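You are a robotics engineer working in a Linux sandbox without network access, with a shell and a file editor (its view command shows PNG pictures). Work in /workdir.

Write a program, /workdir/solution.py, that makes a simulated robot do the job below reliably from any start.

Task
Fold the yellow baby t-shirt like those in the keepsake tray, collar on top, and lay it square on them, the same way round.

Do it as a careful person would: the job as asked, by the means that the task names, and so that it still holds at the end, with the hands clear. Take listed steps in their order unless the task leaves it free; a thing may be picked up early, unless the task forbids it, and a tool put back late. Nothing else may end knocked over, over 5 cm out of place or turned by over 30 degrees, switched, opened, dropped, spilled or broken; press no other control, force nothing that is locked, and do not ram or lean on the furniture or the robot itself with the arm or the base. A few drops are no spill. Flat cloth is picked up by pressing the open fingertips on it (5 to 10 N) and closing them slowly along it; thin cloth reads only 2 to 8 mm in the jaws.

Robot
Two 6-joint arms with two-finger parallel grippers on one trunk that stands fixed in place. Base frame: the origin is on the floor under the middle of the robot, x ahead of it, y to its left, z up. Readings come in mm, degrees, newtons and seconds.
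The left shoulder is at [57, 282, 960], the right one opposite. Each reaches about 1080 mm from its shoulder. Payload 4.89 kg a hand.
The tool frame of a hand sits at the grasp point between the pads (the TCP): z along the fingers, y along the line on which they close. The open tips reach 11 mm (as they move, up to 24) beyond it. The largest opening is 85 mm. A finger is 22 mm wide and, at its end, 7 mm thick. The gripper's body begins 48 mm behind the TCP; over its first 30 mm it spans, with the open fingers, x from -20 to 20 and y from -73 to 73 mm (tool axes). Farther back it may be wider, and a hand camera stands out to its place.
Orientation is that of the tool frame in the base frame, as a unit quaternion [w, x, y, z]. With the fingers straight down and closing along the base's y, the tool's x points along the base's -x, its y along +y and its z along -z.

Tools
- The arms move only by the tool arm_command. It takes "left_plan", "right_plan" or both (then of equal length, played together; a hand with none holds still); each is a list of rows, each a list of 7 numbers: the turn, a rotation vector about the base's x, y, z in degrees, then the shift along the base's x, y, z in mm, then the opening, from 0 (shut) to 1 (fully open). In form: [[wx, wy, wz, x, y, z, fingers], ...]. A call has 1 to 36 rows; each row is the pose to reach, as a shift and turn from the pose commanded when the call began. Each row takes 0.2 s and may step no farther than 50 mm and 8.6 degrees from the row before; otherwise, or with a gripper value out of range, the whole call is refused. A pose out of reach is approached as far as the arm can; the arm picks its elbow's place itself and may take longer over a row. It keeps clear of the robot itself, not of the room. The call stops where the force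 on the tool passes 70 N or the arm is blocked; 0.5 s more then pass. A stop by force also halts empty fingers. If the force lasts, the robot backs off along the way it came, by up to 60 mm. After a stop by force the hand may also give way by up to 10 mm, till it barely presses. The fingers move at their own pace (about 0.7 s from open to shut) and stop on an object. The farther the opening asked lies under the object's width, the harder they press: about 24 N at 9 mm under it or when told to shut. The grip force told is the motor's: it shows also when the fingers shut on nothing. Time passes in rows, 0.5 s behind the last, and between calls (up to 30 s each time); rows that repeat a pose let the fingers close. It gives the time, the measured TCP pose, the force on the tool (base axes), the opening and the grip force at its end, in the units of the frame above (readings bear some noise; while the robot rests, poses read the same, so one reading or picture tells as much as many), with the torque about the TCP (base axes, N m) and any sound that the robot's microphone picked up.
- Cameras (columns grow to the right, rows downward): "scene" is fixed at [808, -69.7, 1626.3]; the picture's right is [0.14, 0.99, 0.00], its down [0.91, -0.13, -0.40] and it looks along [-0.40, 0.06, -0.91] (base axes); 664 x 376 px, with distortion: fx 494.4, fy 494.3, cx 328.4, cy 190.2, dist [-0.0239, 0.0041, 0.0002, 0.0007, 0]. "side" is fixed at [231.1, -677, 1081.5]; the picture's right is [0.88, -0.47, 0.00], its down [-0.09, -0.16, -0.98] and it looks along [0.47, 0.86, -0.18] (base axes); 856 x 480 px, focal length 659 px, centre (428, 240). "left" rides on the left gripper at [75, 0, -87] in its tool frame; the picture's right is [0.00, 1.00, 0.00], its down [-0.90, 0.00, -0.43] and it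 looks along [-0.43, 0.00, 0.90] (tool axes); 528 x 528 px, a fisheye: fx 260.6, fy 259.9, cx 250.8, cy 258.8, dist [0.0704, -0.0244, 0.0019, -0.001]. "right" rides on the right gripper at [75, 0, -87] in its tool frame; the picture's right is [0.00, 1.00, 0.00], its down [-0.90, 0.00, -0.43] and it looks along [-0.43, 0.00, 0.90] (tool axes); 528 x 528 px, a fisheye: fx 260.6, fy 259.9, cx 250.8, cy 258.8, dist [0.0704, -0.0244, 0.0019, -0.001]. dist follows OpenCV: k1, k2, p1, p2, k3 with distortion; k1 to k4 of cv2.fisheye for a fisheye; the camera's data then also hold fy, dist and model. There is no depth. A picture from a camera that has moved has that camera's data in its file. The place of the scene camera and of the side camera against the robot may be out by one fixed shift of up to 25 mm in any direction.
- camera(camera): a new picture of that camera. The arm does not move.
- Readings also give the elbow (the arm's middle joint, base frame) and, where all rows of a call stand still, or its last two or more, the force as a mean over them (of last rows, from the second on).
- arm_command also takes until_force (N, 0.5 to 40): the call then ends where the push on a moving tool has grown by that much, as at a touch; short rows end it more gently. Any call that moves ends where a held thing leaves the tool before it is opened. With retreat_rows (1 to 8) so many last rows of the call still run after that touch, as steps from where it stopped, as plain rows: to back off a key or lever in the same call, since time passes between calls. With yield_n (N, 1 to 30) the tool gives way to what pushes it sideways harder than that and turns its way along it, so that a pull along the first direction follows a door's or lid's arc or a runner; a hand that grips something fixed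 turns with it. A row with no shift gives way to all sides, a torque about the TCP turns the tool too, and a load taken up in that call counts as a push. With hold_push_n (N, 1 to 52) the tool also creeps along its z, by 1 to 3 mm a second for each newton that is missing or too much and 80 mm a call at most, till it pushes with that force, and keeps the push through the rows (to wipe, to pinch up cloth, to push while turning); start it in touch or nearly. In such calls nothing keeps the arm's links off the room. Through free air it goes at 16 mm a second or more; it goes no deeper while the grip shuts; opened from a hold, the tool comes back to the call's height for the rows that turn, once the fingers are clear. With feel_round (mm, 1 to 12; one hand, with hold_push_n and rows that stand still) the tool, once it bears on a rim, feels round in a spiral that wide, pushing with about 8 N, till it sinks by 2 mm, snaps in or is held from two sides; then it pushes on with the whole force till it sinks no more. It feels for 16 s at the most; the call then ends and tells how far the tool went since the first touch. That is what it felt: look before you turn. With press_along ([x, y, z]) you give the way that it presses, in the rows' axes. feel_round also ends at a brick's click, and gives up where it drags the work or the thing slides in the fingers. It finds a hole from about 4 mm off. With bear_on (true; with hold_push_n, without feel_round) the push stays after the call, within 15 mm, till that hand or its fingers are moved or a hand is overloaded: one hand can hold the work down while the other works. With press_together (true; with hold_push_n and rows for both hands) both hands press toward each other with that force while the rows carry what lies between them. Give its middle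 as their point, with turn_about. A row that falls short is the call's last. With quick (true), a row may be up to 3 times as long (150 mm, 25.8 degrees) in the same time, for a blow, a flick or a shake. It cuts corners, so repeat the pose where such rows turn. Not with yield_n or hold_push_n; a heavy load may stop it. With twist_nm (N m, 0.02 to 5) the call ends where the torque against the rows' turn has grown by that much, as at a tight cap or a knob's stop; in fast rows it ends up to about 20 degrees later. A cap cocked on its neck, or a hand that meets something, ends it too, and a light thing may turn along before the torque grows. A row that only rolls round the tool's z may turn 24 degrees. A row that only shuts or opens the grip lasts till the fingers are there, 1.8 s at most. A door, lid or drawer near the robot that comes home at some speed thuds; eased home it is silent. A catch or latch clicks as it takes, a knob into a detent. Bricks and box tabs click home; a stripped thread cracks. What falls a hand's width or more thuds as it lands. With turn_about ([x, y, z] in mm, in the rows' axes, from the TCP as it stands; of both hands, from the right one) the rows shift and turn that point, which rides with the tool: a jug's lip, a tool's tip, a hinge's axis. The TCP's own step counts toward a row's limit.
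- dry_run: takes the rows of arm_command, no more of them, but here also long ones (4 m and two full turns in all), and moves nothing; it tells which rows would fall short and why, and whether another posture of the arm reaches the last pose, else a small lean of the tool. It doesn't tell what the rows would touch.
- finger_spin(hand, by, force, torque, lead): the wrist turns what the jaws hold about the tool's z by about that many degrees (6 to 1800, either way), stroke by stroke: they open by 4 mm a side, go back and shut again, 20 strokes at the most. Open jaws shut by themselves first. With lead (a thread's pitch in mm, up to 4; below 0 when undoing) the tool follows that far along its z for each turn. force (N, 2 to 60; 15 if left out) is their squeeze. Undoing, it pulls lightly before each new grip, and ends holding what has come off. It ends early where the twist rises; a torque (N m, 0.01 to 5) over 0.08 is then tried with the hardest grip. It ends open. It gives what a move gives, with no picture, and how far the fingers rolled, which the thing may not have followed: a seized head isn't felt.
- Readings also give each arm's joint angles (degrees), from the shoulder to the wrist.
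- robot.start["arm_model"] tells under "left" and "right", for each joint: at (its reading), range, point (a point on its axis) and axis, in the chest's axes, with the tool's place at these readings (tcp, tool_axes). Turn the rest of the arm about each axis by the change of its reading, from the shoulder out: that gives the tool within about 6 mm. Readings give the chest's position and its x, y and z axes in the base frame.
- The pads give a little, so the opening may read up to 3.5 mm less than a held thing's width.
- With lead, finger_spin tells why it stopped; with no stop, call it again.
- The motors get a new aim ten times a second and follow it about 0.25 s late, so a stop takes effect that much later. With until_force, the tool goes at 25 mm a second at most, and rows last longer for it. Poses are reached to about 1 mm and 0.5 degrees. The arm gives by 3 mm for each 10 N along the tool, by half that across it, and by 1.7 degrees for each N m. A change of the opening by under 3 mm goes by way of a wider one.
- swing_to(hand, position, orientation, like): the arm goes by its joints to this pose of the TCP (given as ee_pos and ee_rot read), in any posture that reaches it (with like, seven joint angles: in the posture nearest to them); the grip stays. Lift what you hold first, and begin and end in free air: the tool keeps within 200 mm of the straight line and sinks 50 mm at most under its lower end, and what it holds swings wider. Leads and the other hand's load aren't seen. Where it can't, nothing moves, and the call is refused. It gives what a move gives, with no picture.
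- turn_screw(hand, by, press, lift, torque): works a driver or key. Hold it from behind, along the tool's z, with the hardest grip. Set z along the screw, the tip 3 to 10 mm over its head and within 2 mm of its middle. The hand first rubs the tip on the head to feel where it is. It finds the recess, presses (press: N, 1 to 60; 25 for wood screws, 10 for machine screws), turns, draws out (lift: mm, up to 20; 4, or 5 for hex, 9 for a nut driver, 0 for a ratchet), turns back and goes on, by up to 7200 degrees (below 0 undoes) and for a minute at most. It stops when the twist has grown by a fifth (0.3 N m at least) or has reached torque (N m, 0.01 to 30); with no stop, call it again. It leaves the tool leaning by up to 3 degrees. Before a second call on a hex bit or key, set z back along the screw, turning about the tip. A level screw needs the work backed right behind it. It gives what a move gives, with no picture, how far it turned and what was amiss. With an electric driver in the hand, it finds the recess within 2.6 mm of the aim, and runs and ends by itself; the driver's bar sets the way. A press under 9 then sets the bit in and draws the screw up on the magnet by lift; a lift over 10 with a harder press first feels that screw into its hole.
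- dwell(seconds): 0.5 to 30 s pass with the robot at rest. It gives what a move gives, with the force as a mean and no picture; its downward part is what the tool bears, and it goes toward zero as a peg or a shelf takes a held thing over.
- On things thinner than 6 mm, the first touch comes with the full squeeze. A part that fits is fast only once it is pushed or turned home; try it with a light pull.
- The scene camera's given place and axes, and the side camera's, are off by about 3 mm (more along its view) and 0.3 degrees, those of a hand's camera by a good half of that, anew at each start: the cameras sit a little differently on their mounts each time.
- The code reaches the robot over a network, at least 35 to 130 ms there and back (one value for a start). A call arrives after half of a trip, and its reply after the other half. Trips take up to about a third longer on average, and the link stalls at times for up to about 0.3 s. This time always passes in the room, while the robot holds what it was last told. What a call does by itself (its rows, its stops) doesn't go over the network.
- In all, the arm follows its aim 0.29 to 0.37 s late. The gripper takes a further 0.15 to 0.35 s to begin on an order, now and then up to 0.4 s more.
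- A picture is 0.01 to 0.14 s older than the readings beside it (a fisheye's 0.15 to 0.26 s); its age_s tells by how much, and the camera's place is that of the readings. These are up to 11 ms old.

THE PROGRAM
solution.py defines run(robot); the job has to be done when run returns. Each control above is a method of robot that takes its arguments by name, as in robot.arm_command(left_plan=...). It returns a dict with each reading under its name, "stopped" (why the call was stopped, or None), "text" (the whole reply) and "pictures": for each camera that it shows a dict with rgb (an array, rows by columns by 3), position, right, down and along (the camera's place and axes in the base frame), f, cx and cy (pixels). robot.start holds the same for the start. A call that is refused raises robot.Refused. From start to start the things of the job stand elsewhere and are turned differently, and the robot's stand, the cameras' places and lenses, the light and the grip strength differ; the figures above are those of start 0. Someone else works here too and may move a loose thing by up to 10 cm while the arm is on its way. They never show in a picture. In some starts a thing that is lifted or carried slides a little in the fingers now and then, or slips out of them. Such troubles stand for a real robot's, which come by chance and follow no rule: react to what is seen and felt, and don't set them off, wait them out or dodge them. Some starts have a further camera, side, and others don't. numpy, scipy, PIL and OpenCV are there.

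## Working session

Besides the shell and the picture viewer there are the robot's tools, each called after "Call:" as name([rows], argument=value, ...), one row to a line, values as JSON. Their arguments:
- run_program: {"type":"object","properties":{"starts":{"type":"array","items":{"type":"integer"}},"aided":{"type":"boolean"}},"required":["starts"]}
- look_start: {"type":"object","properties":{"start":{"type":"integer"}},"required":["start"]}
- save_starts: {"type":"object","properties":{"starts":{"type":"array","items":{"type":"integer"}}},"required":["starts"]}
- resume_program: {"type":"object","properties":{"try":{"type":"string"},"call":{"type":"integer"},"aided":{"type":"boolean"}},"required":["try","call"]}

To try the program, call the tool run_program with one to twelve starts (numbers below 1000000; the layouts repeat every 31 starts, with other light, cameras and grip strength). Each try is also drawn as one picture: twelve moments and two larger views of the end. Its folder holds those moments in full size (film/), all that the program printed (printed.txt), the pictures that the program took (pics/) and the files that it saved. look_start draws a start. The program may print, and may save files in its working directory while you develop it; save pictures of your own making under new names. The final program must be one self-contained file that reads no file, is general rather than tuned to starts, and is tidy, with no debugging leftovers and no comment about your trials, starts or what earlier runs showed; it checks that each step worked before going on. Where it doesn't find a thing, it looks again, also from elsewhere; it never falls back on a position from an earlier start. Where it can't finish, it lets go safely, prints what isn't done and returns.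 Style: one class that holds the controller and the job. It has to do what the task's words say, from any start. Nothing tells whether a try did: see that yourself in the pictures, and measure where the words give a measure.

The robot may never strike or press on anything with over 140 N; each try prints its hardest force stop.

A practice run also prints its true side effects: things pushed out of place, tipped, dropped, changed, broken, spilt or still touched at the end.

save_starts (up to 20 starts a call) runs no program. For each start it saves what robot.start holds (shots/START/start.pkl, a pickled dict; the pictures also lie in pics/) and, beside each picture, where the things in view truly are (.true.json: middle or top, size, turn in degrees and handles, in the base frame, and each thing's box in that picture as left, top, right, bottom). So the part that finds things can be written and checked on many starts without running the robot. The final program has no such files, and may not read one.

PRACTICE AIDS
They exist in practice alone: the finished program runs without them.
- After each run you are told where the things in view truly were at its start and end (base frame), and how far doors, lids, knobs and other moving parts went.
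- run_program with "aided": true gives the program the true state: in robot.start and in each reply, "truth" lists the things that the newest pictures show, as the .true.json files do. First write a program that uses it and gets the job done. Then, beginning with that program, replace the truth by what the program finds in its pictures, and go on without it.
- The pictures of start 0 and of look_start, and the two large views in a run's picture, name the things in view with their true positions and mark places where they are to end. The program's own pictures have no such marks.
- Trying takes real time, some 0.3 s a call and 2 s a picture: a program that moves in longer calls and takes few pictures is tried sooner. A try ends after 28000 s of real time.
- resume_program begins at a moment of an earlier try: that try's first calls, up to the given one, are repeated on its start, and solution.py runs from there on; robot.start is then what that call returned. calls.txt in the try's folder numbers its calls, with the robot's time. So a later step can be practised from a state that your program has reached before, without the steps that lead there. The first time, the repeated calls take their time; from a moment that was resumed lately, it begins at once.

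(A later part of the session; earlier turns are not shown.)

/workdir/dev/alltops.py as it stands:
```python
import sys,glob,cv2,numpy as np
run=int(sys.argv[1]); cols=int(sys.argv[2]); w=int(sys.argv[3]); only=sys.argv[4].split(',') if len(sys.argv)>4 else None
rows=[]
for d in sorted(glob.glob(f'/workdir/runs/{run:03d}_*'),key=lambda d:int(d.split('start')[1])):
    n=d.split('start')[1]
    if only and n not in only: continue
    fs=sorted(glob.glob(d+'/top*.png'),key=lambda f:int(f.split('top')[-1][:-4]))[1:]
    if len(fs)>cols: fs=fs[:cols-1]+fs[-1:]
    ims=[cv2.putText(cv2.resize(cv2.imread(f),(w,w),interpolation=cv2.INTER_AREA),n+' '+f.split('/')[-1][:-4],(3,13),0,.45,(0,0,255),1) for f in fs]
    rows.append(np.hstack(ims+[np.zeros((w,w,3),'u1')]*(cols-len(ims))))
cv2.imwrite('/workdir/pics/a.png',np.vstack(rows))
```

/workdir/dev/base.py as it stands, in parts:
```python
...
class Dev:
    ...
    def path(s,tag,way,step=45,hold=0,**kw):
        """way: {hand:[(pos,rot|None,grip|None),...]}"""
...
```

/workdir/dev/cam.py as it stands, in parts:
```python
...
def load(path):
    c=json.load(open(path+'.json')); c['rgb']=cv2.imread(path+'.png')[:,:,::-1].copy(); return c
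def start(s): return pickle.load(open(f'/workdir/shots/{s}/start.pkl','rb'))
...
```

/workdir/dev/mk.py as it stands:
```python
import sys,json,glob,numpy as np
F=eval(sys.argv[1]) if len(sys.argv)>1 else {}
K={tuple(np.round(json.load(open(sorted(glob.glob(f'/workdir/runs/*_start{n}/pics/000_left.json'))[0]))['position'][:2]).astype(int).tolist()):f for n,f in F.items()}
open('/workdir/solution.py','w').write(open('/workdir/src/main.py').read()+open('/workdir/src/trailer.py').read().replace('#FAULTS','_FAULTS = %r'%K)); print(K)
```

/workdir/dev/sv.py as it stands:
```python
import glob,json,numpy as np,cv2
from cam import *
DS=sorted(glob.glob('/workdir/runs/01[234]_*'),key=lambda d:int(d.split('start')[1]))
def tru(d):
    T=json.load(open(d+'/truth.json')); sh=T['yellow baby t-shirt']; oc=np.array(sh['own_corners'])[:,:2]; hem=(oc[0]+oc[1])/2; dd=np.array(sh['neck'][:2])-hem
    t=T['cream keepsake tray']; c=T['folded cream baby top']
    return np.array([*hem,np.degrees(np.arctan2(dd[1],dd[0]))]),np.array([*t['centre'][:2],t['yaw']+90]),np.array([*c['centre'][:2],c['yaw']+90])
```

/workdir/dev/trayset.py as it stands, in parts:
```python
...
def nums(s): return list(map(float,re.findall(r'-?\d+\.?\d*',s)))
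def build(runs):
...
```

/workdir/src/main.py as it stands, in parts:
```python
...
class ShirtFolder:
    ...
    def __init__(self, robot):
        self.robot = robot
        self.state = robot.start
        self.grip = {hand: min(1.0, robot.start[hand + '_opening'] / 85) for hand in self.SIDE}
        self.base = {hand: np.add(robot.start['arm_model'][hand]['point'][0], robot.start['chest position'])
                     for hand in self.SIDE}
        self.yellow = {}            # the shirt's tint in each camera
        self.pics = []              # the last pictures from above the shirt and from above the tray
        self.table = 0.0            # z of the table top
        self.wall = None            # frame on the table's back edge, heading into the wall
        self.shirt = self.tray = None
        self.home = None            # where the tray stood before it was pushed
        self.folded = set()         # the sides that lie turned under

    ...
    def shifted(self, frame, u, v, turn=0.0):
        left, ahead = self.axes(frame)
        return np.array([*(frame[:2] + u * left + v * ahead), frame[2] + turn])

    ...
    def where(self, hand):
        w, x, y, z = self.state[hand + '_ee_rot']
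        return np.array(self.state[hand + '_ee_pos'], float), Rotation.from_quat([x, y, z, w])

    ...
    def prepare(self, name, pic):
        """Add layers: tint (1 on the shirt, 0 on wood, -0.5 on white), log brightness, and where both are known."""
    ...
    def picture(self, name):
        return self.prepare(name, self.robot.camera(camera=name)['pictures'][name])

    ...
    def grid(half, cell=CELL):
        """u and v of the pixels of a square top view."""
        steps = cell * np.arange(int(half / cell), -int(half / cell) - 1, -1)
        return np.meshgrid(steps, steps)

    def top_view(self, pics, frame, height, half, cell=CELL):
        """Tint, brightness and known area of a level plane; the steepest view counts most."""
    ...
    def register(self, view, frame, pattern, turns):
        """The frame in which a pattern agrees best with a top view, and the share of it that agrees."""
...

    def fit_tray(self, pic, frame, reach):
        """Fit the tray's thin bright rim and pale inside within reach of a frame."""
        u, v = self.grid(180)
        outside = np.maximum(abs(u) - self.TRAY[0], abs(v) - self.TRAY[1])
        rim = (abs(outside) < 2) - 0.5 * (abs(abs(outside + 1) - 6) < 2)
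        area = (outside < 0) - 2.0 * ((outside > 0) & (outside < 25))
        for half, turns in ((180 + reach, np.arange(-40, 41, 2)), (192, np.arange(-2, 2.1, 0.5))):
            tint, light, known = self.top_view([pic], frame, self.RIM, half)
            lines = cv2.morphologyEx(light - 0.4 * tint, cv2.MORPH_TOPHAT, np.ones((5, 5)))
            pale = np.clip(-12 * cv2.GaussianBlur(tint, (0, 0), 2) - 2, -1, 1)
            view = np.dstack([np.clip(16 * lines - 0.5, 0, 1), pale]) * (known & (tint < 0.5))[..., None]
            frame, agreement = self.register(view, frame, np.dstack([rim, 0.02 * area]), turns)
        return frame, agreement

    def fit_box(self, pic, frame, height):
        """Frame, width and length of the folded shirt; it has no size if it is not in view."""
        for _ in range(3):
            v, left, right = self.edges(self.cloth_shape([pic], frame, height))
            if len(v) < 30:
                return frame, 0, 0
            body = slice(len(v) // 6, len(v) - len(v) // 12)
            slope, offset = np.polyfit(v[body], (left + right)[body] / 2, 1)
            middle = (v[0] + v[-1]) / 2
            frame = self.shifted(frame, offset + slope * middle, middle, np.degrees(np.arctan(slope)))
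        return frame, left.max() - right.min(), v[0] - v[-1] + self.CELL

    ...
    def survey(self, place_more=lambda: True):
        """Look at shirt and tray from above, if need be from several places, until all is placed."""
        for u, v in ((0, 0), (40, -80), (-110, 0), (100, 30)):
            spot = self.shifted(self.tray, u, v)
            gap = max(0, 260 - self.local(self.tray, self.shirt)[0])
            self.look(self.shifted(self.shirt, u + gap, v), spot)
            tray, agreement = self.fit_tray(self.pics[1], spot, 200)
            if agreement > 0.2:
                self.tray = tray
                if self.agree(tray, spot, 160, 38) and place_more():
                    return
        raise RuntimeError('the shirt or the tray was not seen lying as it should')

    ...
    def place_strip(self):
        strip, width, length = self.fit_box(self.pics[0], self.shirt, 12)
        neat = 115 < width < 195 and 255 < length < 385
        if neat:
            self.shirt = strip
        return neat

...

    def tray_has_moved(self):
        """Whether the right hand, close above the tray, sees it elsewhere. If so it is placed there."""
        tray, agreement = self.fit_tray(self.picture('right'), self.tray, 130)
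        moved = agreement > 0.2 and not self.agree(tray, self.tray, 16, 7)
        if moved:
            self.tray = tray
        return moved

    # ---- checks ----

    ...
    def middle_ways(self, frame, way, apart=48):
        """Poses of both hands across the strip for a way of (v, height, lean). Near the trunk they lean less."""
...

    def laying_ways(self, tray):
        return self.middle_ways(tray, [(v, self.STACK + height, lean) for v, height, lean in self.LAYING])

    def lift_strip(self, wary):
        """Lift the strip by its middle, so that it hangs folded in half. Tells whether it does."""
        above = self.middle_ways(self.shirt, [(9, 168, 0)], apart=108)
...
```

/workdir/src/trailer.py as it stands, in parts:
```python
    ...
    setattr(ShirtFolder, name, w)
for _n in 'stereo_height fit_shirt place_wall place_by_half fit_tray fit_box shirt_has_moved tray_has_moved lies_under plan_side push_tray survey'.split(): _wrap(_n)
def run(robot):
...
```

Call:
run_program(starts=[124,126,127,129,130,144])

```text
start 124: the program ran to its end; ended at 197 s after 91 calls; force stops 0; side effects: none; picture: runs/020_start124/film.png
truly, at the start (base frame, mm): yellow baby t-shirt middle [641.0, 64.0, 742.0], its own corners (two of the hem, then the upper outer ends) [[418.0, 24.0, 742.0], [614.0, -161.0, 744.0], [853.0, -15.0, 743.0], [549.0, 271.0, 743.0]], the middle of its top edge [751.0, 181.0, 742.0], 100% lying open; folded cream baby top middle [877.0, -264.0, 774.0], turned -34.0 degrees; folded blue baby top middle [876.0, -254.0, 754.0], turned -36.0 degrees; cream keepsake tray middle [877.0, -259.0, 752.0], turned -35.0 degrees
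truly, at the end (base frame, mm): yellow baby t-shirt middle [867.0, -260.0, 800.0], its own corners (two of the hem, then the upper outer ends) [[882.0, -185.0, 800.0], [943.0, -220.0, 792.0], [849.0, -219.0, 803.0], [908.0, -248.0, 792.0]], the middle of its top edge [917.0, -192.0, 794.0], 26% lying open; folded cream baby top middle [878.0, -262.0, 774.0], turned -35.0 degrees; folded blue baby top middle [877.0, -252.0, 754.0], turned -36.0 degrees; cream keepsake tray middle [877.0, -257.0, 752.0], turned -36.0 degrees; green twine spool middle [1184.0, -244.0, 765.0], turned 135.0 degrees
fault ('slip', 1, 'right', 9)
The shirt lies folded on the stack.

start 126: the program ran to its end; ended at 213 s after 105 calls; force stops 0; side effects: none; picture: runs/020_start126/film.png
truly, at the start (base frame, mm): yellow baby t-shirt middle [634.0, 122.0, 742.0], its own corners (two of the hem, then the upper outer ends) [[407.0, 121.0, 742.0], [569.0, -94.0, 744.0], [829.0, 8.0, 743.0], [578.0, 342.0, 743.0]], the middle of its top edge [762.0, 219.0, 742.0], 100% lying open
truly, at the end (base frame, mm): yellow baby t-shirt middle [894.0, -172.0, 800.0], its own corners (two of the hem, then the upper outer ends) [[922.0, -71.0, 789.0], [1010.0, -176.0, 794.0], [933.0, -162.0, 791.0], [927.0, -168.0, 801.0]], the middle of its top edge [947.0, -112.0, 787.0], 27% lying open; folded cream baby top middle [899.0, -165.0, 774.0], turned -44.0 degrees; folded blue baby top middle [903.0, -160.0, 754.0], turned -45.0 degrees; cream keepsake tray middle [900.0, -160.0, 752.0], turned -45.0 degrees; green twine spool middle [1184.0, -173.0, 765.0], turned 135.0 degrees
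fault ('slip', 2, 'right', 9)
The shirt lies folded on the stack.

start 127: the program ran to its end; ended at 144 s after 69 calls; force stops 0; side effects: none; picture: runs/020_start127/film.png
truly, at the start (base frame, mm): yellow baby t-shirt middle [688.0, -11.0, 742.0], its own corners (two of the hem, then the upper outer ends) [[462.0, -5.0, 742.0], [616.0, -226.0, 744.0], [880.0, -132.0, 743.0], [640.0, 210.0, 743.0]], the middle of its top edge [820.0, 81.0, 742.0], 100% lying open
truly, at the end (base frame, mm): yellow baby t-shirt middle [576.0, 88.0, 752.0], its own corners (two of the hem, then the upper outer ends) [[403.0, 31.0, 742.0], [454.0, 28.0, 742.0], [729.0, 121.0, 746.0], [667.0, 134.0, 743.0]], the middle of its top edge [670.0, 195.0, 742.0], 39% lying open; folded cream baby top middle [960.0, -242.0, 774.0], turned -55.0 degrees; folded blue baby top middle [969.0, -244.0, 754.0], turned -56.0 degrees; cream keepsake tray middle [962.0, -238.0, 752.0], turned -55.0 degrees; green twine spool middle [1220.0, -279.0, 765.0], turned 135.0 degrees
fault ('slip', 2, 'left', 9)
Not done: folding the sides under, laying the shirt square on the stack (the shirt or the tray was not seen lying as it should).

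start 129: the program ran to its end; ended at 148 s after 80 calls; force stops 0; side effects: none; picture: runs/020_start129/film.png
truly, at the start (base frame, mm): yellow baby t-shirt middle [577.0, 72.0, 742.0], its own corners (two of the hem, then the upper outer ends) [[354.0, 29.0, 742.0], [552.0, -153.0, 744.0], [790.0, -5.0, 743.0], [482.0, 278.0, 743.0]], the middle of its top edge [686.0, 190.0, 742.0], 100% lying open; folded cream baby top middle [839.0, -223.0, 774.0], turned -37.0 degrees; folded blue baby top middle [839.0, -213.0, 754.0], turned -38.0 degrees; cream keepsake tray middle [839.0, -218.0, 752.0], turned -38.0 degrees
truly, at the end (base frame, mm): yellow baby t-shirt middle [819.0, -249.0, 795.0], its own corners (two of the hem, then the upper outer ends) [[850.0, -150.0, 796.0], [903.0, -205.0, 794.0], [808.0, -224.0, 796.0], [870.0, -276.0, 794.0]], the middle of its top edge [871.0, -190.0, 792.0], 27% lying open; folded cream baby top middle [841.0, -222.0, 774.0], turned -38.0 degrees; folded blue baby top middle [841.0, -213.0, 754.0], turned -39.0 degrees; cream keepsake tray middle [841.0, -218.0, 752.0], turned -38.0 degrees; green twine spool middle [1149.0, -209.0, 765.0], turned 135.0 degrees
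fault ('slip', 3, 'left', 1)
Not done: laying the shirt square on the stack (the shirt does not lie square on the stack).

start 130: the program ran to its end; ended at 149 s after 82 calls; force stops 0; side effects: none; picture: runs/020_start130/film.png
truly, at the start (base frame, mm): yellow baby t-shirt middle [664.0, 136.0, 742.0], its own corners (two of the hem, then the upper outer ends) [[438.0, 124.0, 742.0], [609.0, -84.0, 744.0], [865.0, 31.0, 743.0], [598.0, 353.0, 743.0]], the middle of its top edge [788.0, 238.0, 742.0], 100% lying open
truly, at the end (base frame, mm): yellow baby t-shirt middle [864.0, -167.0, 799.0], its own corners (two of the hem, then the upper outer ends) [[901.0, -65.0, 791.0], [970.0, -192.0, 793.0], [903.0, -162.0, 789.0], [886.0, -159.0, 789.0]], the middle of its top edge [915.0, -103.0, 791.0], 30% lying open; folded cream baby top middle [894.0, -146.0, 774.0], turned -46.0 degrees; folded blue baby top middle [898.0, -142.0, 754.0], turned -47.0 degrees; cream keepsake tray middle [895.0, -141.0, 752.0], turned -46.0 degrees; green twine spool middle [1220.0, -138.0, 765.0], turned 135.0 degrees
fault ('slip', 1, 'both', 7)
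Not done: laying the shirt square on the stack (the shirt does not lie square on the stack).

start 144: the program ran to its end; ended at 137 s after 73 calls; force stops 0; side effects: none; picture: runs/020_start144/film.png
truly, at the start (base frame, mm): yellow baby t-shirt middle [676.0, -28.0, 742.0], its own corners (two of the hem, then the upper outer ends) [[452.0, -60.0, 742.0], [641.0, -251.0, 744.0], [886.0, -115.0, 743.0], [592.0, 182.0, 743.0]], the middle of its top edge [791.0, 85.0, 742.0], 100% lying open; folded cream baby top middle [943.0, -337.0, 774.0], turned -55.0 degrees; folded blue baby top middle [952.0, -339.0, 754.0], turned -57.0 degrees; cream keepsake tray middle [944.0, -332.0, 752.0], turned -56.0 degrees
truly, at the end (base frame, mm): yellow baby t-shirt middle [639.0, 4.0, 760.0], its own corners (two of the hem, then the upper outer ends) [[541.0, -29.0, 742.0], [599.0, -75.0, 741.0], [627.0, 31.0, 741.0], [637.0, -23.0, 742.0]], the middle of its top edge [690.0, 56.0, 742.0], 28% lying open; folded cream baby top middle [942.0, -338.0, 774.0], turned -55.0 degrees; folded blue baby top middle [951.0, -339.0, 754.0], turned -56.0 degrees; cream keepsake tray middle [944.0, -333.0, 752.0], turned -55.0 degrees; green twine spool middle [1255.0, -315.0, 765.0], turned 135.0 degrees
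fault ('slip', 3, 'right', 4)
Not done: laying the shirt square on the stack (the shirt or the tray was not seen lying as it should).
```

```bash
cd /workdir; for n in 129 130 124 126; do echo == $n; grep -E "lift_strip|lay_down|fit_tray.*130|tray_has_moved|  rel|STOP" runs/020_start$n/log.txt | grep -v " pic " | tail -17 | cut -c8-190; done | head -60; python3 dev/alltops.py 20 8 215
```

```text
== 129
#49 fingers<withdraw<lift_strip<stack_shirt t=91  l:[521, 124, 778] F[-0.3, -0.3, -0.4] o20.8 g0.1 r:[594, 54, 778] F[0.5, -0.7, -0.8] o21.5 g0.1
#50 withdraw<lift_strip<stack_shirt t=93  l:[468, 172, 957] F[-0.2, 0.5, 0.2] o20.8 g0.0 r:[642, 10, 962] F[0.5, -0.2, -0.4] o21.5 g0.0
    rel [-0.5, -1.0] 0.62 [154.0, 294.0] widths [138, 138, 142, 144, 152, 150]
#54 lift_strip<stack_shirt t=100  l:[520, 122, 828] F[0.4, -0.7, 0.4] o55.9 g0.0 r:[593, 50, 825] F[0.1, 0.0, -0.1] o55.5 g0.1
#57 lift_strip<stack_shirt t=102  l:[522, 123, 778] F[0.2, 0.8, -0.3] o55.9 g0.1 r:[597, 55, 781] F[0.9, -0.3, 0.0] o55.5 g0.0
#58 fingers<touch<pinch<lift_strip<stack_shirt t=104  l:[525, 120, 766] F[0.5, -0.5, 2.3] o55.9 g0.6 r:[597, 56, 765] F[-0.7, 0.6, 5.7] o55.4 g1.1
#59 fingers<pinch<lift_strip<stack_shirt t=108  l:[526, 120, 770] F[1.7, -1.2, 9.2] o8.0 g32.5 r:[597, 57, 769] F[1.7, 1.9, 9.5] o7.0 g27.9
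#60 carry<lift_strip<stack_shirt t=110  l:[518, 116, 998] F[1.3, -2.4, -0.3] o7.2 g31.0 r:[592, 47, 1000] F[-0.8, 0.5, -0.5] o7.0 g27.4
#61 carry<lay_down<stack_shirt t=114  l:[813, -85, 1011] F[1.4, -1.2, -0.3] o7.2 g30.8 r:[892, -147, 1005] F[-0.2, 0.6, -0.3] o7.0 g27.5
  = fit_tray [[804.1, -185.6, 52.0], 130] -> [[804.1, -185.6, 52.0], 0.39] table 739.9
  = tray_has_moved [] -> False table 739.9
#63 carry<lay_down<stack_shirt t=119  l:[716, -213, 817] F[2.5, -1.3, 1.6] o7.2 g31.1 r:[796, -278, 820] F[-2.0, 2.7, -0.8] o7.0 g27.2
#64 fingers<withdraw<lay_down<stack_shirt t=121  l:[716, -213, 815] F[-0.2, -0.5, 0.5] o21.4 g0.1 r:[796, -278, 820] F[0.1, 0.5, -0.2] o21.1 g0.0
#65 withdraw<lay_down<stack_shirt t=123  l:[643, -190, 961] F[0.3, 0.1, 0.6] o21.4 g0.1 r:[815, -349, 959] F[-0.5, 0.6, 0.7] o21.1 g0.1
    rel [-2.3, -32.0] -1.28 [156.0, 174.0] widths [154, 152, 146, 144, 138, 104]
  = fit_tray [[804.1, -185.6, 52.0], 130] -> [[804.1, -185.6, 52.0], 0.33] table 739.9
  = tray_has_moved [] -> False table 739.9
== 130
    rel [0.4, 1.0] 0.03 [160.0, 342.0] widths [156, 158, 158, 158, 158, 160]
#55 lift_strip<stack_shirt t=105  l:[628, 204, 831] F[0.0, -0.7, -0.5] o55.1 g0.1 r:[688, 123, 830] F[-0.1, -0.1, 0.1] o55.2 g0.1
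#58 lift_strip<stack_shirt t=106  l:[626, 204, 777] F[0.5, 0.2, 0.2] o55.1 g0.2 r:[688, 124, 779] F[0.1, -0.2, -0.4] o55.2 g0.1
#59 fingers<touch<pinch<lift_strip<stack_shirt t=108  l:[628, 202, 765] F[-1.0, 1.8, 7.2] o55.7 g1.6 r:[689, 124, 764] F[-1.1, -1.0, 7.3] o55.7 g0.8
#60 fingers<pinch<lift_strip<stack_shirt t=112  l:[628, 202, 769] F[2.1, -0.2, 8.3] o5.8 g28.2 r:[689, 124, 768] F[-2.5, -0.4, 9.9] o6.6 g26.4
#61 carry<lift_strip<stack_shirt t=115  l:[622, 201, 1001] F[0.0, 0.0, 0.2] o5.4 g27.5 r:[684, 120, 1000] F[0.3, 0.2, -0.4] o6.6 g25.4
#62 carry<lay_down<stack_shirt t=118  l:[891, -20, 1007] F[-1.0, 0.1, -0.5] o5.4 g28.1 r:[958, -92, 1008] F[-0.6, -0.2, -0.9] o6.6 g25.3
  = fit_tray [[866.1, -114.3, 43.5], 130] -> [[845.8, -130.7, 43.5], 0.35] table 740.1
  = tray_has_moved [] -> True table 740.1
#64 carry<lay_down<stack_shirt t=119  l:[870, -35, 1008] F[0.7, 0.5, 0.0] o5.4 g27.5 r:[940, -108, 1007] F[-0.2, -0.4, 1.2] o6.6 g25.7
#65 carry<lay_down<stack_shirt t=123  l:[753, -145, 817] F[0.5, 0.2, 0.0] o5.4 g28.1 r:[824, -221, 819] F[0.4, 0.9, 0.3] o6.6 g25.8
#66 fingers<withdraw<lay_down<stack_shirt t=124  l:[753, -145, 817] F[0.3, -0.3, 1.0] o21.5 g0.0 r:[824, -221, 819] F[0.2, 1.0, 0.1] o21.4 g0.1
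#67 withdraw<lay_down<stack_shirt t=126  l:[676, -117, 960] F[0.1, -0.8, -0.7] o21.5 g0.0 r:[841, -285, 961] F[0.0, 0.1, 0.0] o21.4 g0.0
  = fit_tray [[845.8, -130.7, 43.5], 200] -> [[867.5, -112.9, 43.5], 0.29] table 740.1
    rel [-0.0, -35.0] -3.2 [198.0, 166.0] widths [160, 196, 188, 174, 164, 152]
  = fit_tray [[867.5, -112.9, 43.5], 130] -> [[866.2, -108.6, 43.5], 0.29] table 740.1
  = tray_has_moved [] -> False table 740.1
== 124
  = tray_has_moved [] -> False table 740.1
    rel [-1.0, 1.0] -0.06 [142.0, 340.0] widths [136, 134, 134, 138, 138, 136]
#67 lift_strip<stack_shirt t=152  l:[586, 156, 831] F[0.2, 0.0, 0.9] o55.1 g0.1 r:[658, 86, 829] F[0.3, 0.1, 1.2] o55.3 g0.1
#70 lift_strip<stack_shirt t=154  l:[584, 154, 778] F[-0.3, -1.0, -0.2] o55.1 g0.0 r:[661, 86, 779] F[-0.2, 0.9, -0.5] o55.3 g0.1
#71 fingers<touch<pinch<lift_strip<stack_shirt t=156  l:[588, 152, 765] F[-1.3, 0.9, 4.9] o55.6 g0.8 r:[660, 86, 764] F[0.1, -0.1, 6.9] o55.7 g1.2
#72 fingers<pinch<lift_strip<stack_shirt t=160  l:[588, 153, 769] F[1.0, -1.1, 7.7] o7.2 g20.7 r:[661, 86, 769] F[-0.1, -1.6, 9.0] o7.5 g17.6
#73 carry<lift_strip<stack_shirt t=162  l:[581, 150, 1000] F[1.2, 1.0, -0.6] o6.9 g19.2 r:[655, 83, 999] F[0.1, 0.4, -0.8] o7.3 g15.9
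#74 carry<lay_down<stack_shirt t=166  l:[805, -84, 1006] F[1.2, -0.3, -0.1] o6.9 g19.2 r:[887, -143, 1009] F[-0.5, 0.4, -0.2] o7.3 g16.0
  = fit_tray [[799.3, -183.0, 54.5], 130] -> [[798.2, -184.6, 54.5], 0.36] table 740.1
  = tray_has_moved [] -> False table 740.1
#76 carry<lay_down<stack_shirt t=170  l:[711, -214, 819] F[-0.3, -0.4, -0.9] o6.9 g19.2 r:[794, -274, 818] F[0.4, 0.5, 1.4] o7.3 g16.5
#77 fingers<withdraw<lay_down<stack_shirt t=172  l:[711, -214, 819] F[0.6, 0.0, -0.1] o21.5 g0.0 r:[794, -274, 818] F[0.6, 0.2, -0.3] o21.2 g0.1
#78 withdraw<lay_down<stack_shirt t=174  l:[638, -193, 960] F[-0.4, -0.3, 1.0] o21.5 g0.0 r:[819, -346, 959] F[-0.1, -0.1, 0.1] o21.2 g0.1
    rel [6.8, 2.0] 2.64 [158.0, 174.0] widths [154, 158, 154, 140, 136, 118]
  = fit_tray [[798.2, -184.6, 54.5], 130] -> [[799.3, -183.0, 54.5], 0.37] table 740.1
  = tray_has_moved [] -> False table 740.1
    rel [5.9, 2.0] 1.98 [160.0, 174.0] widths [152, 158, 154, 140, 134, 118]
== 126
  = tray_has_moved [] -> False table 741.1
    rel [-0.2, 0.0] -0.0 [156.0, 334.0] widths [132, 144, 146, 148, 150, 156]
#81 lift_strip<stack_shirt t=170  l:[569, 268, 830] F[0.6, 0.5, 1.0] o55.2 g0.1 r:[604, 175, 830] F[0.2, 0.5, 0.8] o55.6 g0.2
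#84 lift_strip<stack_shirt t=172  l:[569, 270, 778] F[0.2, 0.7, 0.5] o55.2 g0.0 r:[605, 175, 781] F[0.1, -0.5, 0.3] o55.6 g0.1
#85 fingers<touch<pinch<lift_strip<stack_shirt t=173  l:[570, 266, 765] F[-0.1, 0.8, 2.5] o55.5 g0.8 r:[604, 175, 764] F[1.1, -0.7, 5.5] o55.6 g1.3
```

View /workdir/pics/a.png

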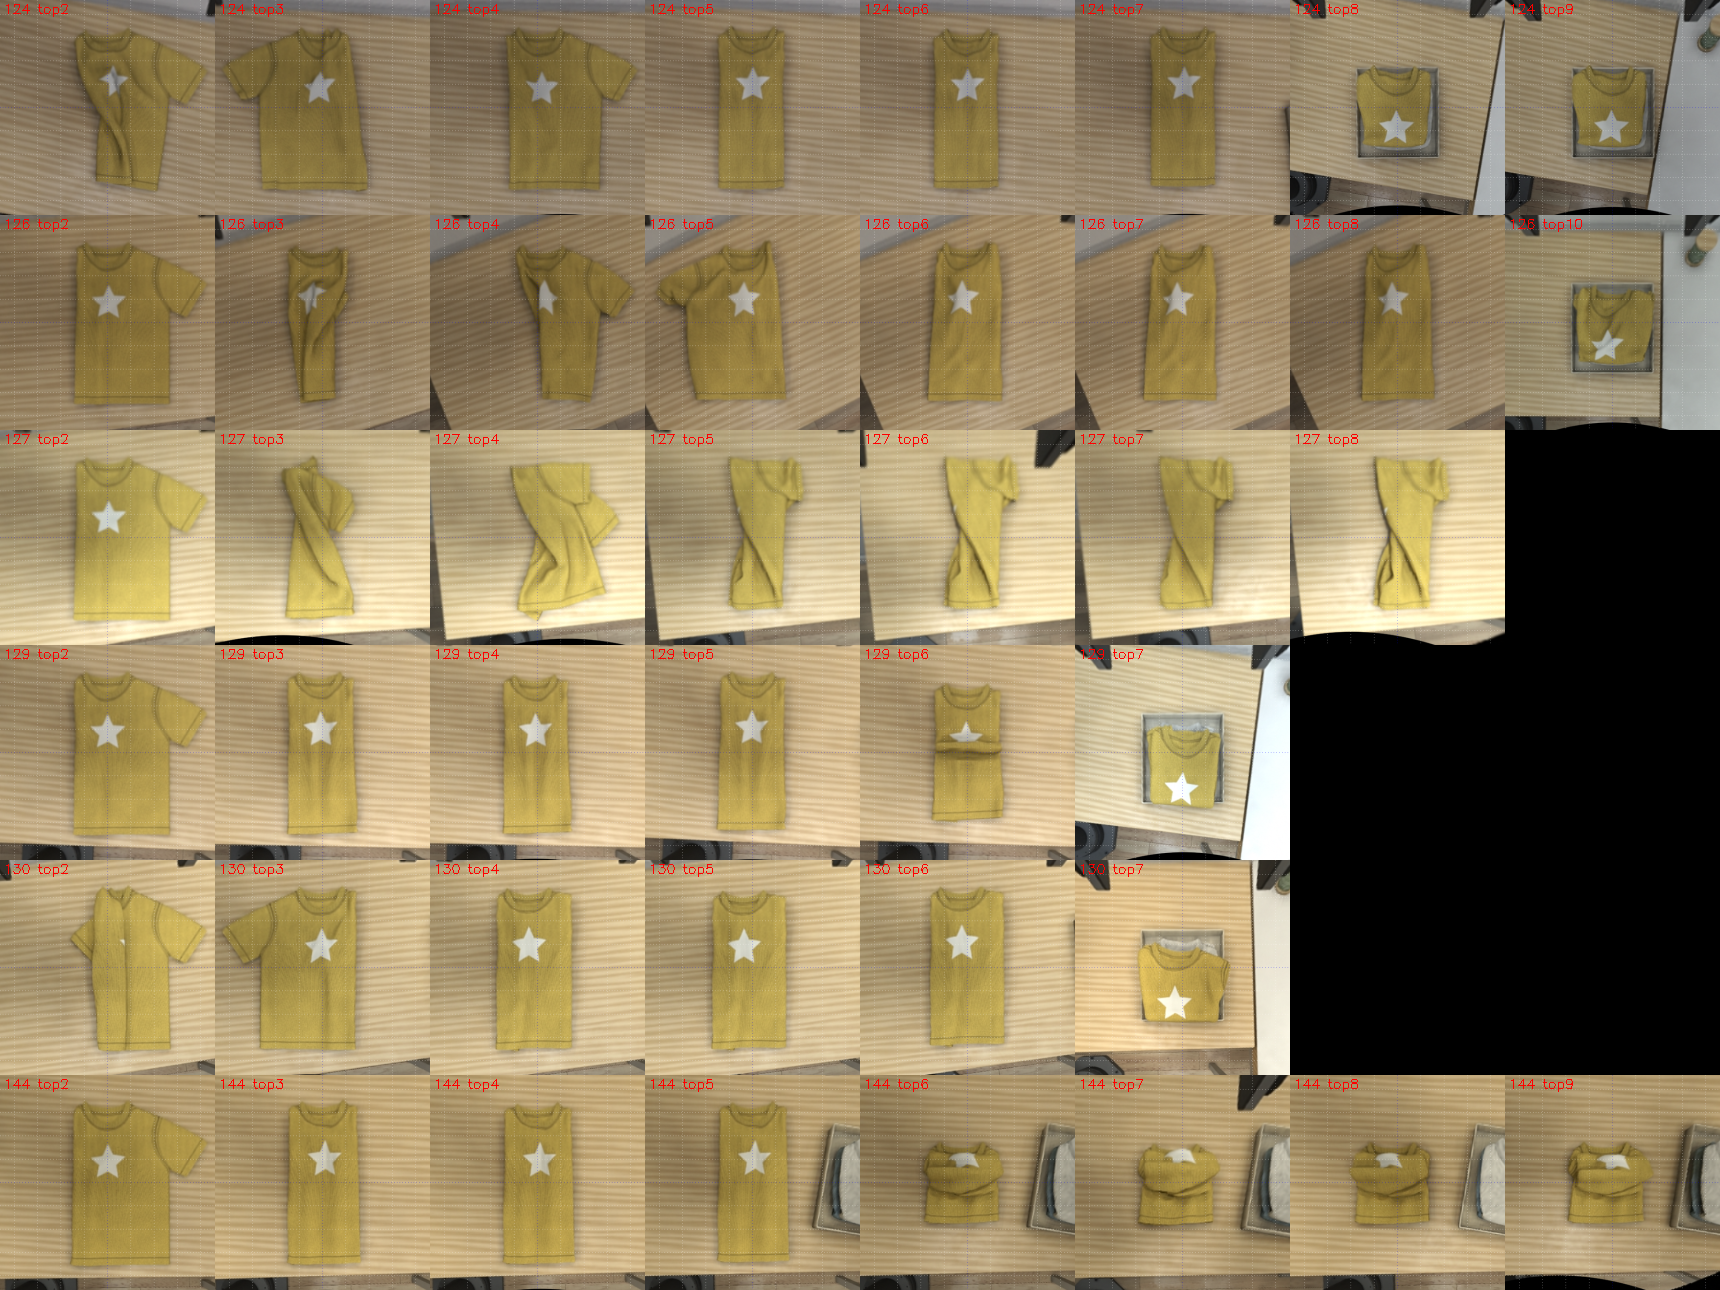

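```bash
cd /workdir/dev && cat > t8.py <<'EOF'
import sys; sys.path.insert(0,'/workdir/src')
from trayset import *
from main import ShirtFolder
class R: start=start(0)
def closeups(runs):
    out=[]
    for r in runs:
      for d in sorted(glob.glob(f'/workdir/runs/{r:03d}_*')):
        files=sorted(f[:-4] for f in glob.glob(d+'/pics/*.png') if not os.path.basename(f).startswith('000')); hist=[]; T=None
        for l in open(d+'/log.txt'):
            m=re.search(r'pic (\d+) (\w+) (\S+)',l)
            if m: hist.append((files[int(m.group(1))-1],m.group(2))); who=m.group(3)
            if '= fit_tray' in l:
                a,b=l.split('fit_tray')[1].split('->'); a=nums(a); b=nums(b)
                if who.startswith('look'): T=np.array(b[:3]); top_pic=hist[-1][0]
                else: out.append(dict(name='%d/%s'%(r,d.split('start')[1]),kind='push' if 'push' in who else 'held',f=hist[-1][0],prev=[h for h in hist[:-1] if h[1]=='right'],T=T,table=b[-1],top=top_pic))
    return out
if __name__=='__main__':
    ims=[]
    for c in closeups([19,20]):
        if c['kind']!='held' or c['name'] not in('20/130','20/129'): continue
        S=ShirtFolder(R); S.table=c['table']
        for f,h in c['prev']: S.prepare(h,load(f))
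        p=S.prepare('right',load(c['f'])); print(c['name'],S.yellow)
        tint,light,known=S.top_view([p],c['T'],25,200)
        lines=cv2.morphologyEx(light-0.4*tint,cv2.MORPH_TOPHAT,np.ones((5,5))); pale=np.clip(-12*cv2.GaussianBlur(tint,(0,0),2)-2,-1,1); ok=known&(tint<.5)
        g=lambda a:cv2.cvtColor(cv2.resize((np.clip(a,0,1)*255).astype('u1'),(400,400)),cv2.COLOR_GRAY2BGR)
        ims.append(np.hstack([top(p,c['T'],c['T'][2],765,(-200,200),(-200,200),1)[:,:,::-1],g((16*lines-.5)*ok),g(.5+.5*pale*ok)]))
    cv2.imwrite('/workdir/pics/a.png',np.vstack(ims))
EOF
python3 t8.py
```

```text
20/129 {'right': 0.6359815001487732}
20/130 {'right': 0.7457423210144043}
```

View /workdir/pics/a.png

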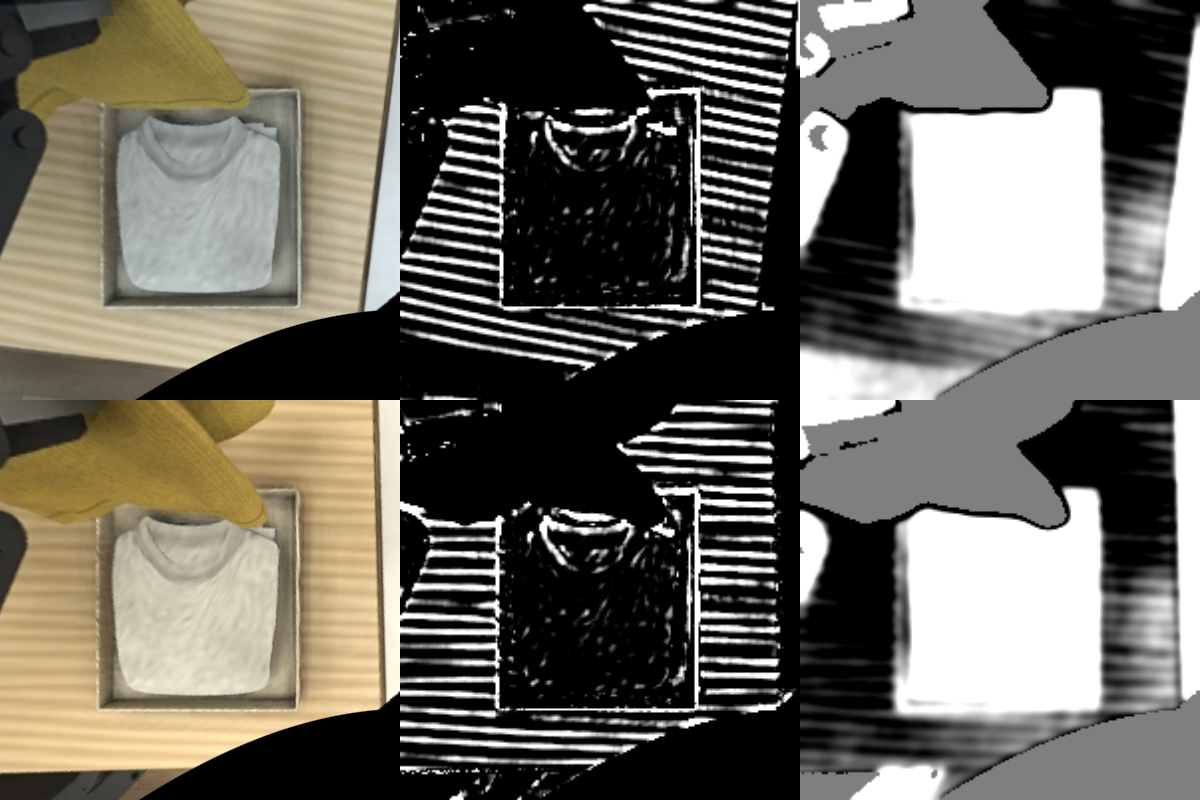

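```bash
cd /workdir/dev && cat > t9.py <<'EOF'
from t8 import *
import pickle
from multiprocessing import Pool
def cache():
    V=[]
    def add(name,kind,f,prev,T,table):
        S=ShirtFolder(R); S.table=table
        for g in prev: S.prepare('right',load(g))
        p=S.prepare('right',load(f)); V.append((name,kind,*S.top_view([p],T,25,300)))
    for c in closeups([15,18,19,20]): add(c['name'],c['kind'],c['f'],[h[0] for h in c['prev']],c['T'],c['table'])
    for c in build([18]):
        if c['kind']=='top' and (c['laid'] or c['pushes']==0): add('18/%d'%c['n'],'laid' if c['laid'] else 'top',c['pics'][-1][0],c['first'][1:],c['T'],c['table'])
    for d in DS: add(d[-8:],'top',d+'/b_right',[d+'/a_right'],tru(d)[1],740)
    pickle.dump(V,open('/tmp/trayviews.pkl','wb'))
if not os.path.exists('/tmp/trayviews.pkl'): cache()
V=pickle.load(open('/tmp/trayviews.pkl','rb'))
u,v=ShirtFolder.grid(140); outside=np.maximum(abs(u)-99,abs(v)-109)
def score(a):
    i,kw=a; name,kind,tint,light,known=V[i]; cv2.setNumThreads(1)
    k=dict(th=-.167,sl=12,W=.02,gate=None,E=0,inner=0,L=1); k.update(kw)
    rim=(abs(outside)<2)-.5*(abs(abs(outside+1)-6)<2)-k['inner']*(abs(outside+14)<5)
    area=(outside<0)-2.*((outside>0)&(outside<25)); edge=1.*((outside<0)&(outside>-11))-1.*((outside>0)&(outside<11))
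    ok=known&(tint<.5); sm=cv2.GaussianBlur(tint,(0,0),2)
    lines=np.clip(16*cv2.morphologyEx(light-.4*tint,cv2.MORPH_TOPHAT,np.ones((5,5)))-.5,0,1)
    pale=np.clip(k['sl']*(k['th']-sm),-1,1)
    if k['gate']: lines=lines*np.clip(cv2.dilate(pale,np.ones((k['gate'],)*2)),0,1)
    pat=np.dstack([k['L']*rim,k['W']*area+k['E']*edge]).astype('f4'); view=(np.dstack([lines,pale])*ok[...,None]).astype('f4')
    s=cv2.GaussianBlur(cv2.matchTemplate(view,pat,cv2.TM_CCORR),(0,0),.8)/abs(pat).sum()
    uu,vv=ShirtFolder.grid(160); r=np.hypot(uu,vv); j=np.unravel_index(np.where(r<=13,s,-9).argmax(),s.shape)
    return s[j],s[np.hypot(uu-uu[j],vv-vv[j])>16].max(),r[j]
if __name__=='__main__':
    if len(sys.argv)==1:
        u3,v3=ShirtFolder.grid(300); o=np.maximum(abs(u3)-99,abs(v3)-109); rows=[]
        for name,kind,tint,light,known in V:
            ok=known&(tint<.5); rows.append([np.median(tint[ok&(o<-3)&(o>-20)]),np.percentile(tint[ok&(o>5)&(o<25)&(v3<-100)],30) if (ok&(o>5)&(o<25)&(v3<-100)).any() else 0])
        print(len(V),np.percentile(rows,[0,5,50,95,100],axis=0).round(2).T); sys.exit()
    with Pool(2) as p:
        for kw in eval(sys.argv[1]):
            r=np.array(p.map(score,[(i,kw) for i in range(len(V))])); m=r[:,0]-r[:,1]; K=np.array([x[1] for x in V])
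            print(kw,' | '.join('%s q%.2f m%.3f/%.3f e%.1f'%(k,r[K==k,0].min(),m[K==k].min(),np.median(m[K==k]),r[K==k,2].mean()) for k in('top','laid','push','held')),[V[i][0] for i in np.argsort(m)[:3]])
EOF
python3 t9.py; python3 t9.py "[{},dict(th=-.25),dict(th=-.25,sl=8),dict(th=-.25,gate=5),dict(th=-.25,E=.15),dict(th=-.25,E=.15,gate=5),dict(th=-.25,sl=6,E=.3,gate=5),dict(th=-.22,sl=6,E=.3,inner=.2),dict(th=-.22,sl=6,E=.3,L=0),dict(th=-.22,sl=6,E=.15,W=.01,inner=.2,gate=5)]"
```

```text
190 [[-0.62 -0.4  -0.34 -0.23 -0.15]
 [-0.68 -0.6  -0.15 -0.04  0.  ]]
{} top q0.31 m0.042/0.169 e2.6 | laid q0.29 m0.038/0.098 e2.8 | push q0.11 m-0.002/0.066 e3.3 | held q0.25 m-0.008/0.058 e2.6 ['20/130', '15/106', '18/130']
{'th': -0.25} top q0.32 m0.049/0.173 e2.6 | laid q0.30 m0.024/0.097 e2.8 | push q0.11 m0.000/0.060 e3.3 | held q0.31 m0.011/0.075 e2.5 ['15/110', '15/106', '15/100']
{'th': -0.25, 'sl': 8} top q0.32 m0.048/0.167 e2.6 | laid q0.29 m0.025/0.095 e2.8 | push q0.11 m0.001/0.058 e3.3 | held q0.30 m0.005/0.073 e2.5 ['15/110', '15/104', '15/106']
{'th': -0.25, 'gate': 5} top q0.20 m0.028/0.103 e3.1 | laid q0.10 m-0.006/0.029 e3.1 | push q0.08 m-0.010/0.021 e4.6 | held q0.23 m0.009/0.051 e2.9 ['18/143', '18/141', '18/127']
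{'th': -0.25, 'E': 0.15} top q0.33 m0.064/0.203 e2.7 | laid q0.27 m0.017/0.111 e2.7 | push q0.11 m0.002/0.070 e3.4 | held q0.23 m-0.006/0.062 e3.0 ['19/125', '15/102', '18/125']
{'th': -0.25, 'E': 0.15, 'gate': 5} top q0.23 m0.041/0.151 e3.3 | laid q0.11 m-0.009/0.052 e4.1 | push q0.09 m-0.008/0.033 e4.7 | held q0.20 m-0.006/0.044 e5.2 ['18/141', '19/125', '18/125']
{'th': -0.25, 'sl': 6, 'E': 0.3, 'gate': 5} top q0.19 m0.016/0.108 e3.1 | laid q0.14 m0.007/0.049 e3.9 | push q0.07 m-0.015/0.026 e4.9 | held q0.18 m-0.065/0.014 e7.7 ['18/141', '18/125', '18/132']
{'th': -0.22, 'sl': 6, 'E': 0.3, 'inner': 0.2} top q0.26 m0.041/0.171 e2.7 | laid q0.21 m0.031/0.098 e3.0 | push q0.09 m0.003/0.064 e3.3 | held q0.16 m-0.005/0.038 e4.6 ['19/125', '18/125', '18/141']
{'th': -0.22, 'sl': 6, 'E': 0.3, 'L': 0} top q0.31 m0.014/0.162 e3.1 | laid q0.22 m0.011/0.073 e4.7 | push q0.12 m-0.024/0.049 e5.9 | held q0.24 m-0.110/0.023 e10.4 ['18/141', '18/127', '15/104']
{'th': -0.22, 'sl': 6, 'E': 0.15, 'W': 0.01, 'inner': 0.2, 'gate': 5} top q0.15 m0.023/0.113 e2.9 | laid q0.09 m0.014/0.043 e3.6 | push q0.05 m-0.002/0.024 e4.0 | held q0.12 m-0.005/0.024 e5.1 ['18/141', '19/129', '19/125']
```

```bash
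cd /workdir && python3 - <<'EOF'
s=open('src/main.py').read()
def rep(a,b):
    global s
    assert s.count(a)==1,(s.count(a),a); s=s.replace(a,b)
a=s.index("    def fit_tray(self"); b=s.index("    def fit_box(self")
s=s[:a]+'''    def fit_tray(self, pic, frame, reach=12, turns=np.arange(-2, 2.1, 0.5)):
        """Fit the tray's thin bright rim and pale inside within reach of a frame."""
        u, v = self.grid(180)
        outside = np.maximum(abs(u) - self.TRAY[0], abs(v) - self.TRAY[1])
        rim = (abs(outside) < 2) - 0.5 * (abs(abs(outside + 1) - 6) < 2)
        area = (outside < 0) - 2.0 * ((outside > 0) & (outside < 25))
        tint, light, known = self.top_view([pic], frame, self.RIM, 180 + reach)
        lines = cv2.morphologyEx(light - 0.4 * tint, cv2.MORPH_TOPHAT, np.ones((5, 5)))
        pale = np.clip(-12 * cv2.GaussianBlur(tint, (0, 0), 2) - 2.5, -1, 1)
        view = np.dstack([np.clip(16 * lines - 0.5, 0, 1), pale]) * (known & (tint < 0.5))[..., None]
        return self.register(view, frame, np.dstack([rim, 0.02 * area]), turns)

    def search_tray(self, pic, frame):
        return self.fit_tray(pic, self.fit_tray(pic, frame, 200, range(-40, 41, 2))[0])

'''+s[b:]
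rep("self.fit_tray(self.pics[1], spot, 200)","self.search_tray(self.pics[1], spot)")
a=s.index("    def tray_has_moved(self"); b=s.index("        if moved:\n")
s=s[:a]+'''    def tray_has_moved(self):
        """Whether the right hand, close above the tray, sees it elsewhere. If so it is placed there.

        Wood grain can pass for a rim that is hidden, so the new place has to fit clearly better than the old.
        """
        pic = self.picture('right')
        tray, agreement = self.search_tray(pic, self.tray)
        moved = agreement > max(0.2, self.fit_tray(pic, self.tray)[1] + 0.05)
'''+s[b:]
rep("""        if neat:
            self.shirt = strip
""","""        if neat:
            self.shirt, self.slack = strip, max(0, 335 - length)
""")
rep("        self.folded = set() ","        self.slack = 0.0            # length of cloth bunched up in the strip\n        self.folded = set() ")
rep("""    def laying_ways(self, tray):
        return self.middle_ways(tray, [(v, self.STACK + height, lean) for v, height, lean in self.LAYING])
""","""    def laying_ways(self, tray):
        \"\"\"Bunched cloth ends up behind the fingertips, so these stop that much sooner.\"\"\"
        way = [(v, self.STACK + height, lean) for v, height, lean in self.LAYING]
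        return self.middle_ways(tray, [(max(v, way[-1][0] + 0.7 * self.slack), *rest) for v, *rest in way])
""")
open('src/main.py','w').write(s)
t=open('src/trailer.py').read().replace("place_by_half fit_tray fit_box","place_by_half search_tray fit_box"); open('src/trailer.py','w').write(t)
EOF
cd dev && cat > t10.py <<'EOF'
from t8 import *
from multiprocessing import Pool
def one(c):
    cv2.setNumThreads(1); S=ShirtFolder(R); S.table=c['table']
    for f,h in c['prev']: S.prepare(h,load(f))
    p=S.prepare('right',load(c['f'])); S.picture=lambda n:p; T=c['T']
    t,q=S.search_tray(p,T); out=[q-S.fit_tray(p,T)[1]]
    rng=np.random.default_rng(len(c['f'])+int(T[0]))
    for dist in (30,70):
        a=rng.uniform(0,6.28); S.tray=S.shifted(T,dist*np.cos(a),dist*np.sin(a),rng.uniform(-8,8)); out+= [S.tray_has_moved(),np.linalg.norm((S.tray-T)[:2])]
    return out
if __name__=='__main__':
    C=closeups([15,18,19,20])
    with Pool(2) as p: r=np.array(p.map(one,C),float)
    for k in('push','held'):
        m=np.array([c['kind']==k and not(k=='push' and c['name'][:2]=='15') for c in C]); x=r[m]
        print(k,m.sum(),'gain over true place, largest',np.sort(x[:,0])[-4:].round(3),'| 30mm: seen',x[:,1].sum(),'placed',(x[:,2]<12).sum(),'| 70mm: seen',x[:,3].sum(),'placed',(x[:,4]<12).sum())
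EOF
python3 t10.py; cd ..; python3 dev/mk.py && python3 -m py_compile solution.py; python3 -c "print([(n,n%31) for n in range(1013,1025)])"
```

```text
push 43 gain over true place, largest [0. 0. 0. 0.] | 30mm: seen 42.0 placed 42 | 70mm: seen 43.0 placed 43
held 31 gain over true place, largest [0. 0. 0. 0.] | 30mm: seen 31.0 placed 30 | 70mm: seen 31.0 placed 30
{}
[(1013, 21), (1014, 22), (1015, 23), (1016, 24), (1017, 25), (1018, 26), (1019, 27), (1020, 28), (1021, 29), (1022, 30), (1023, 0), (1024, 1)]
```

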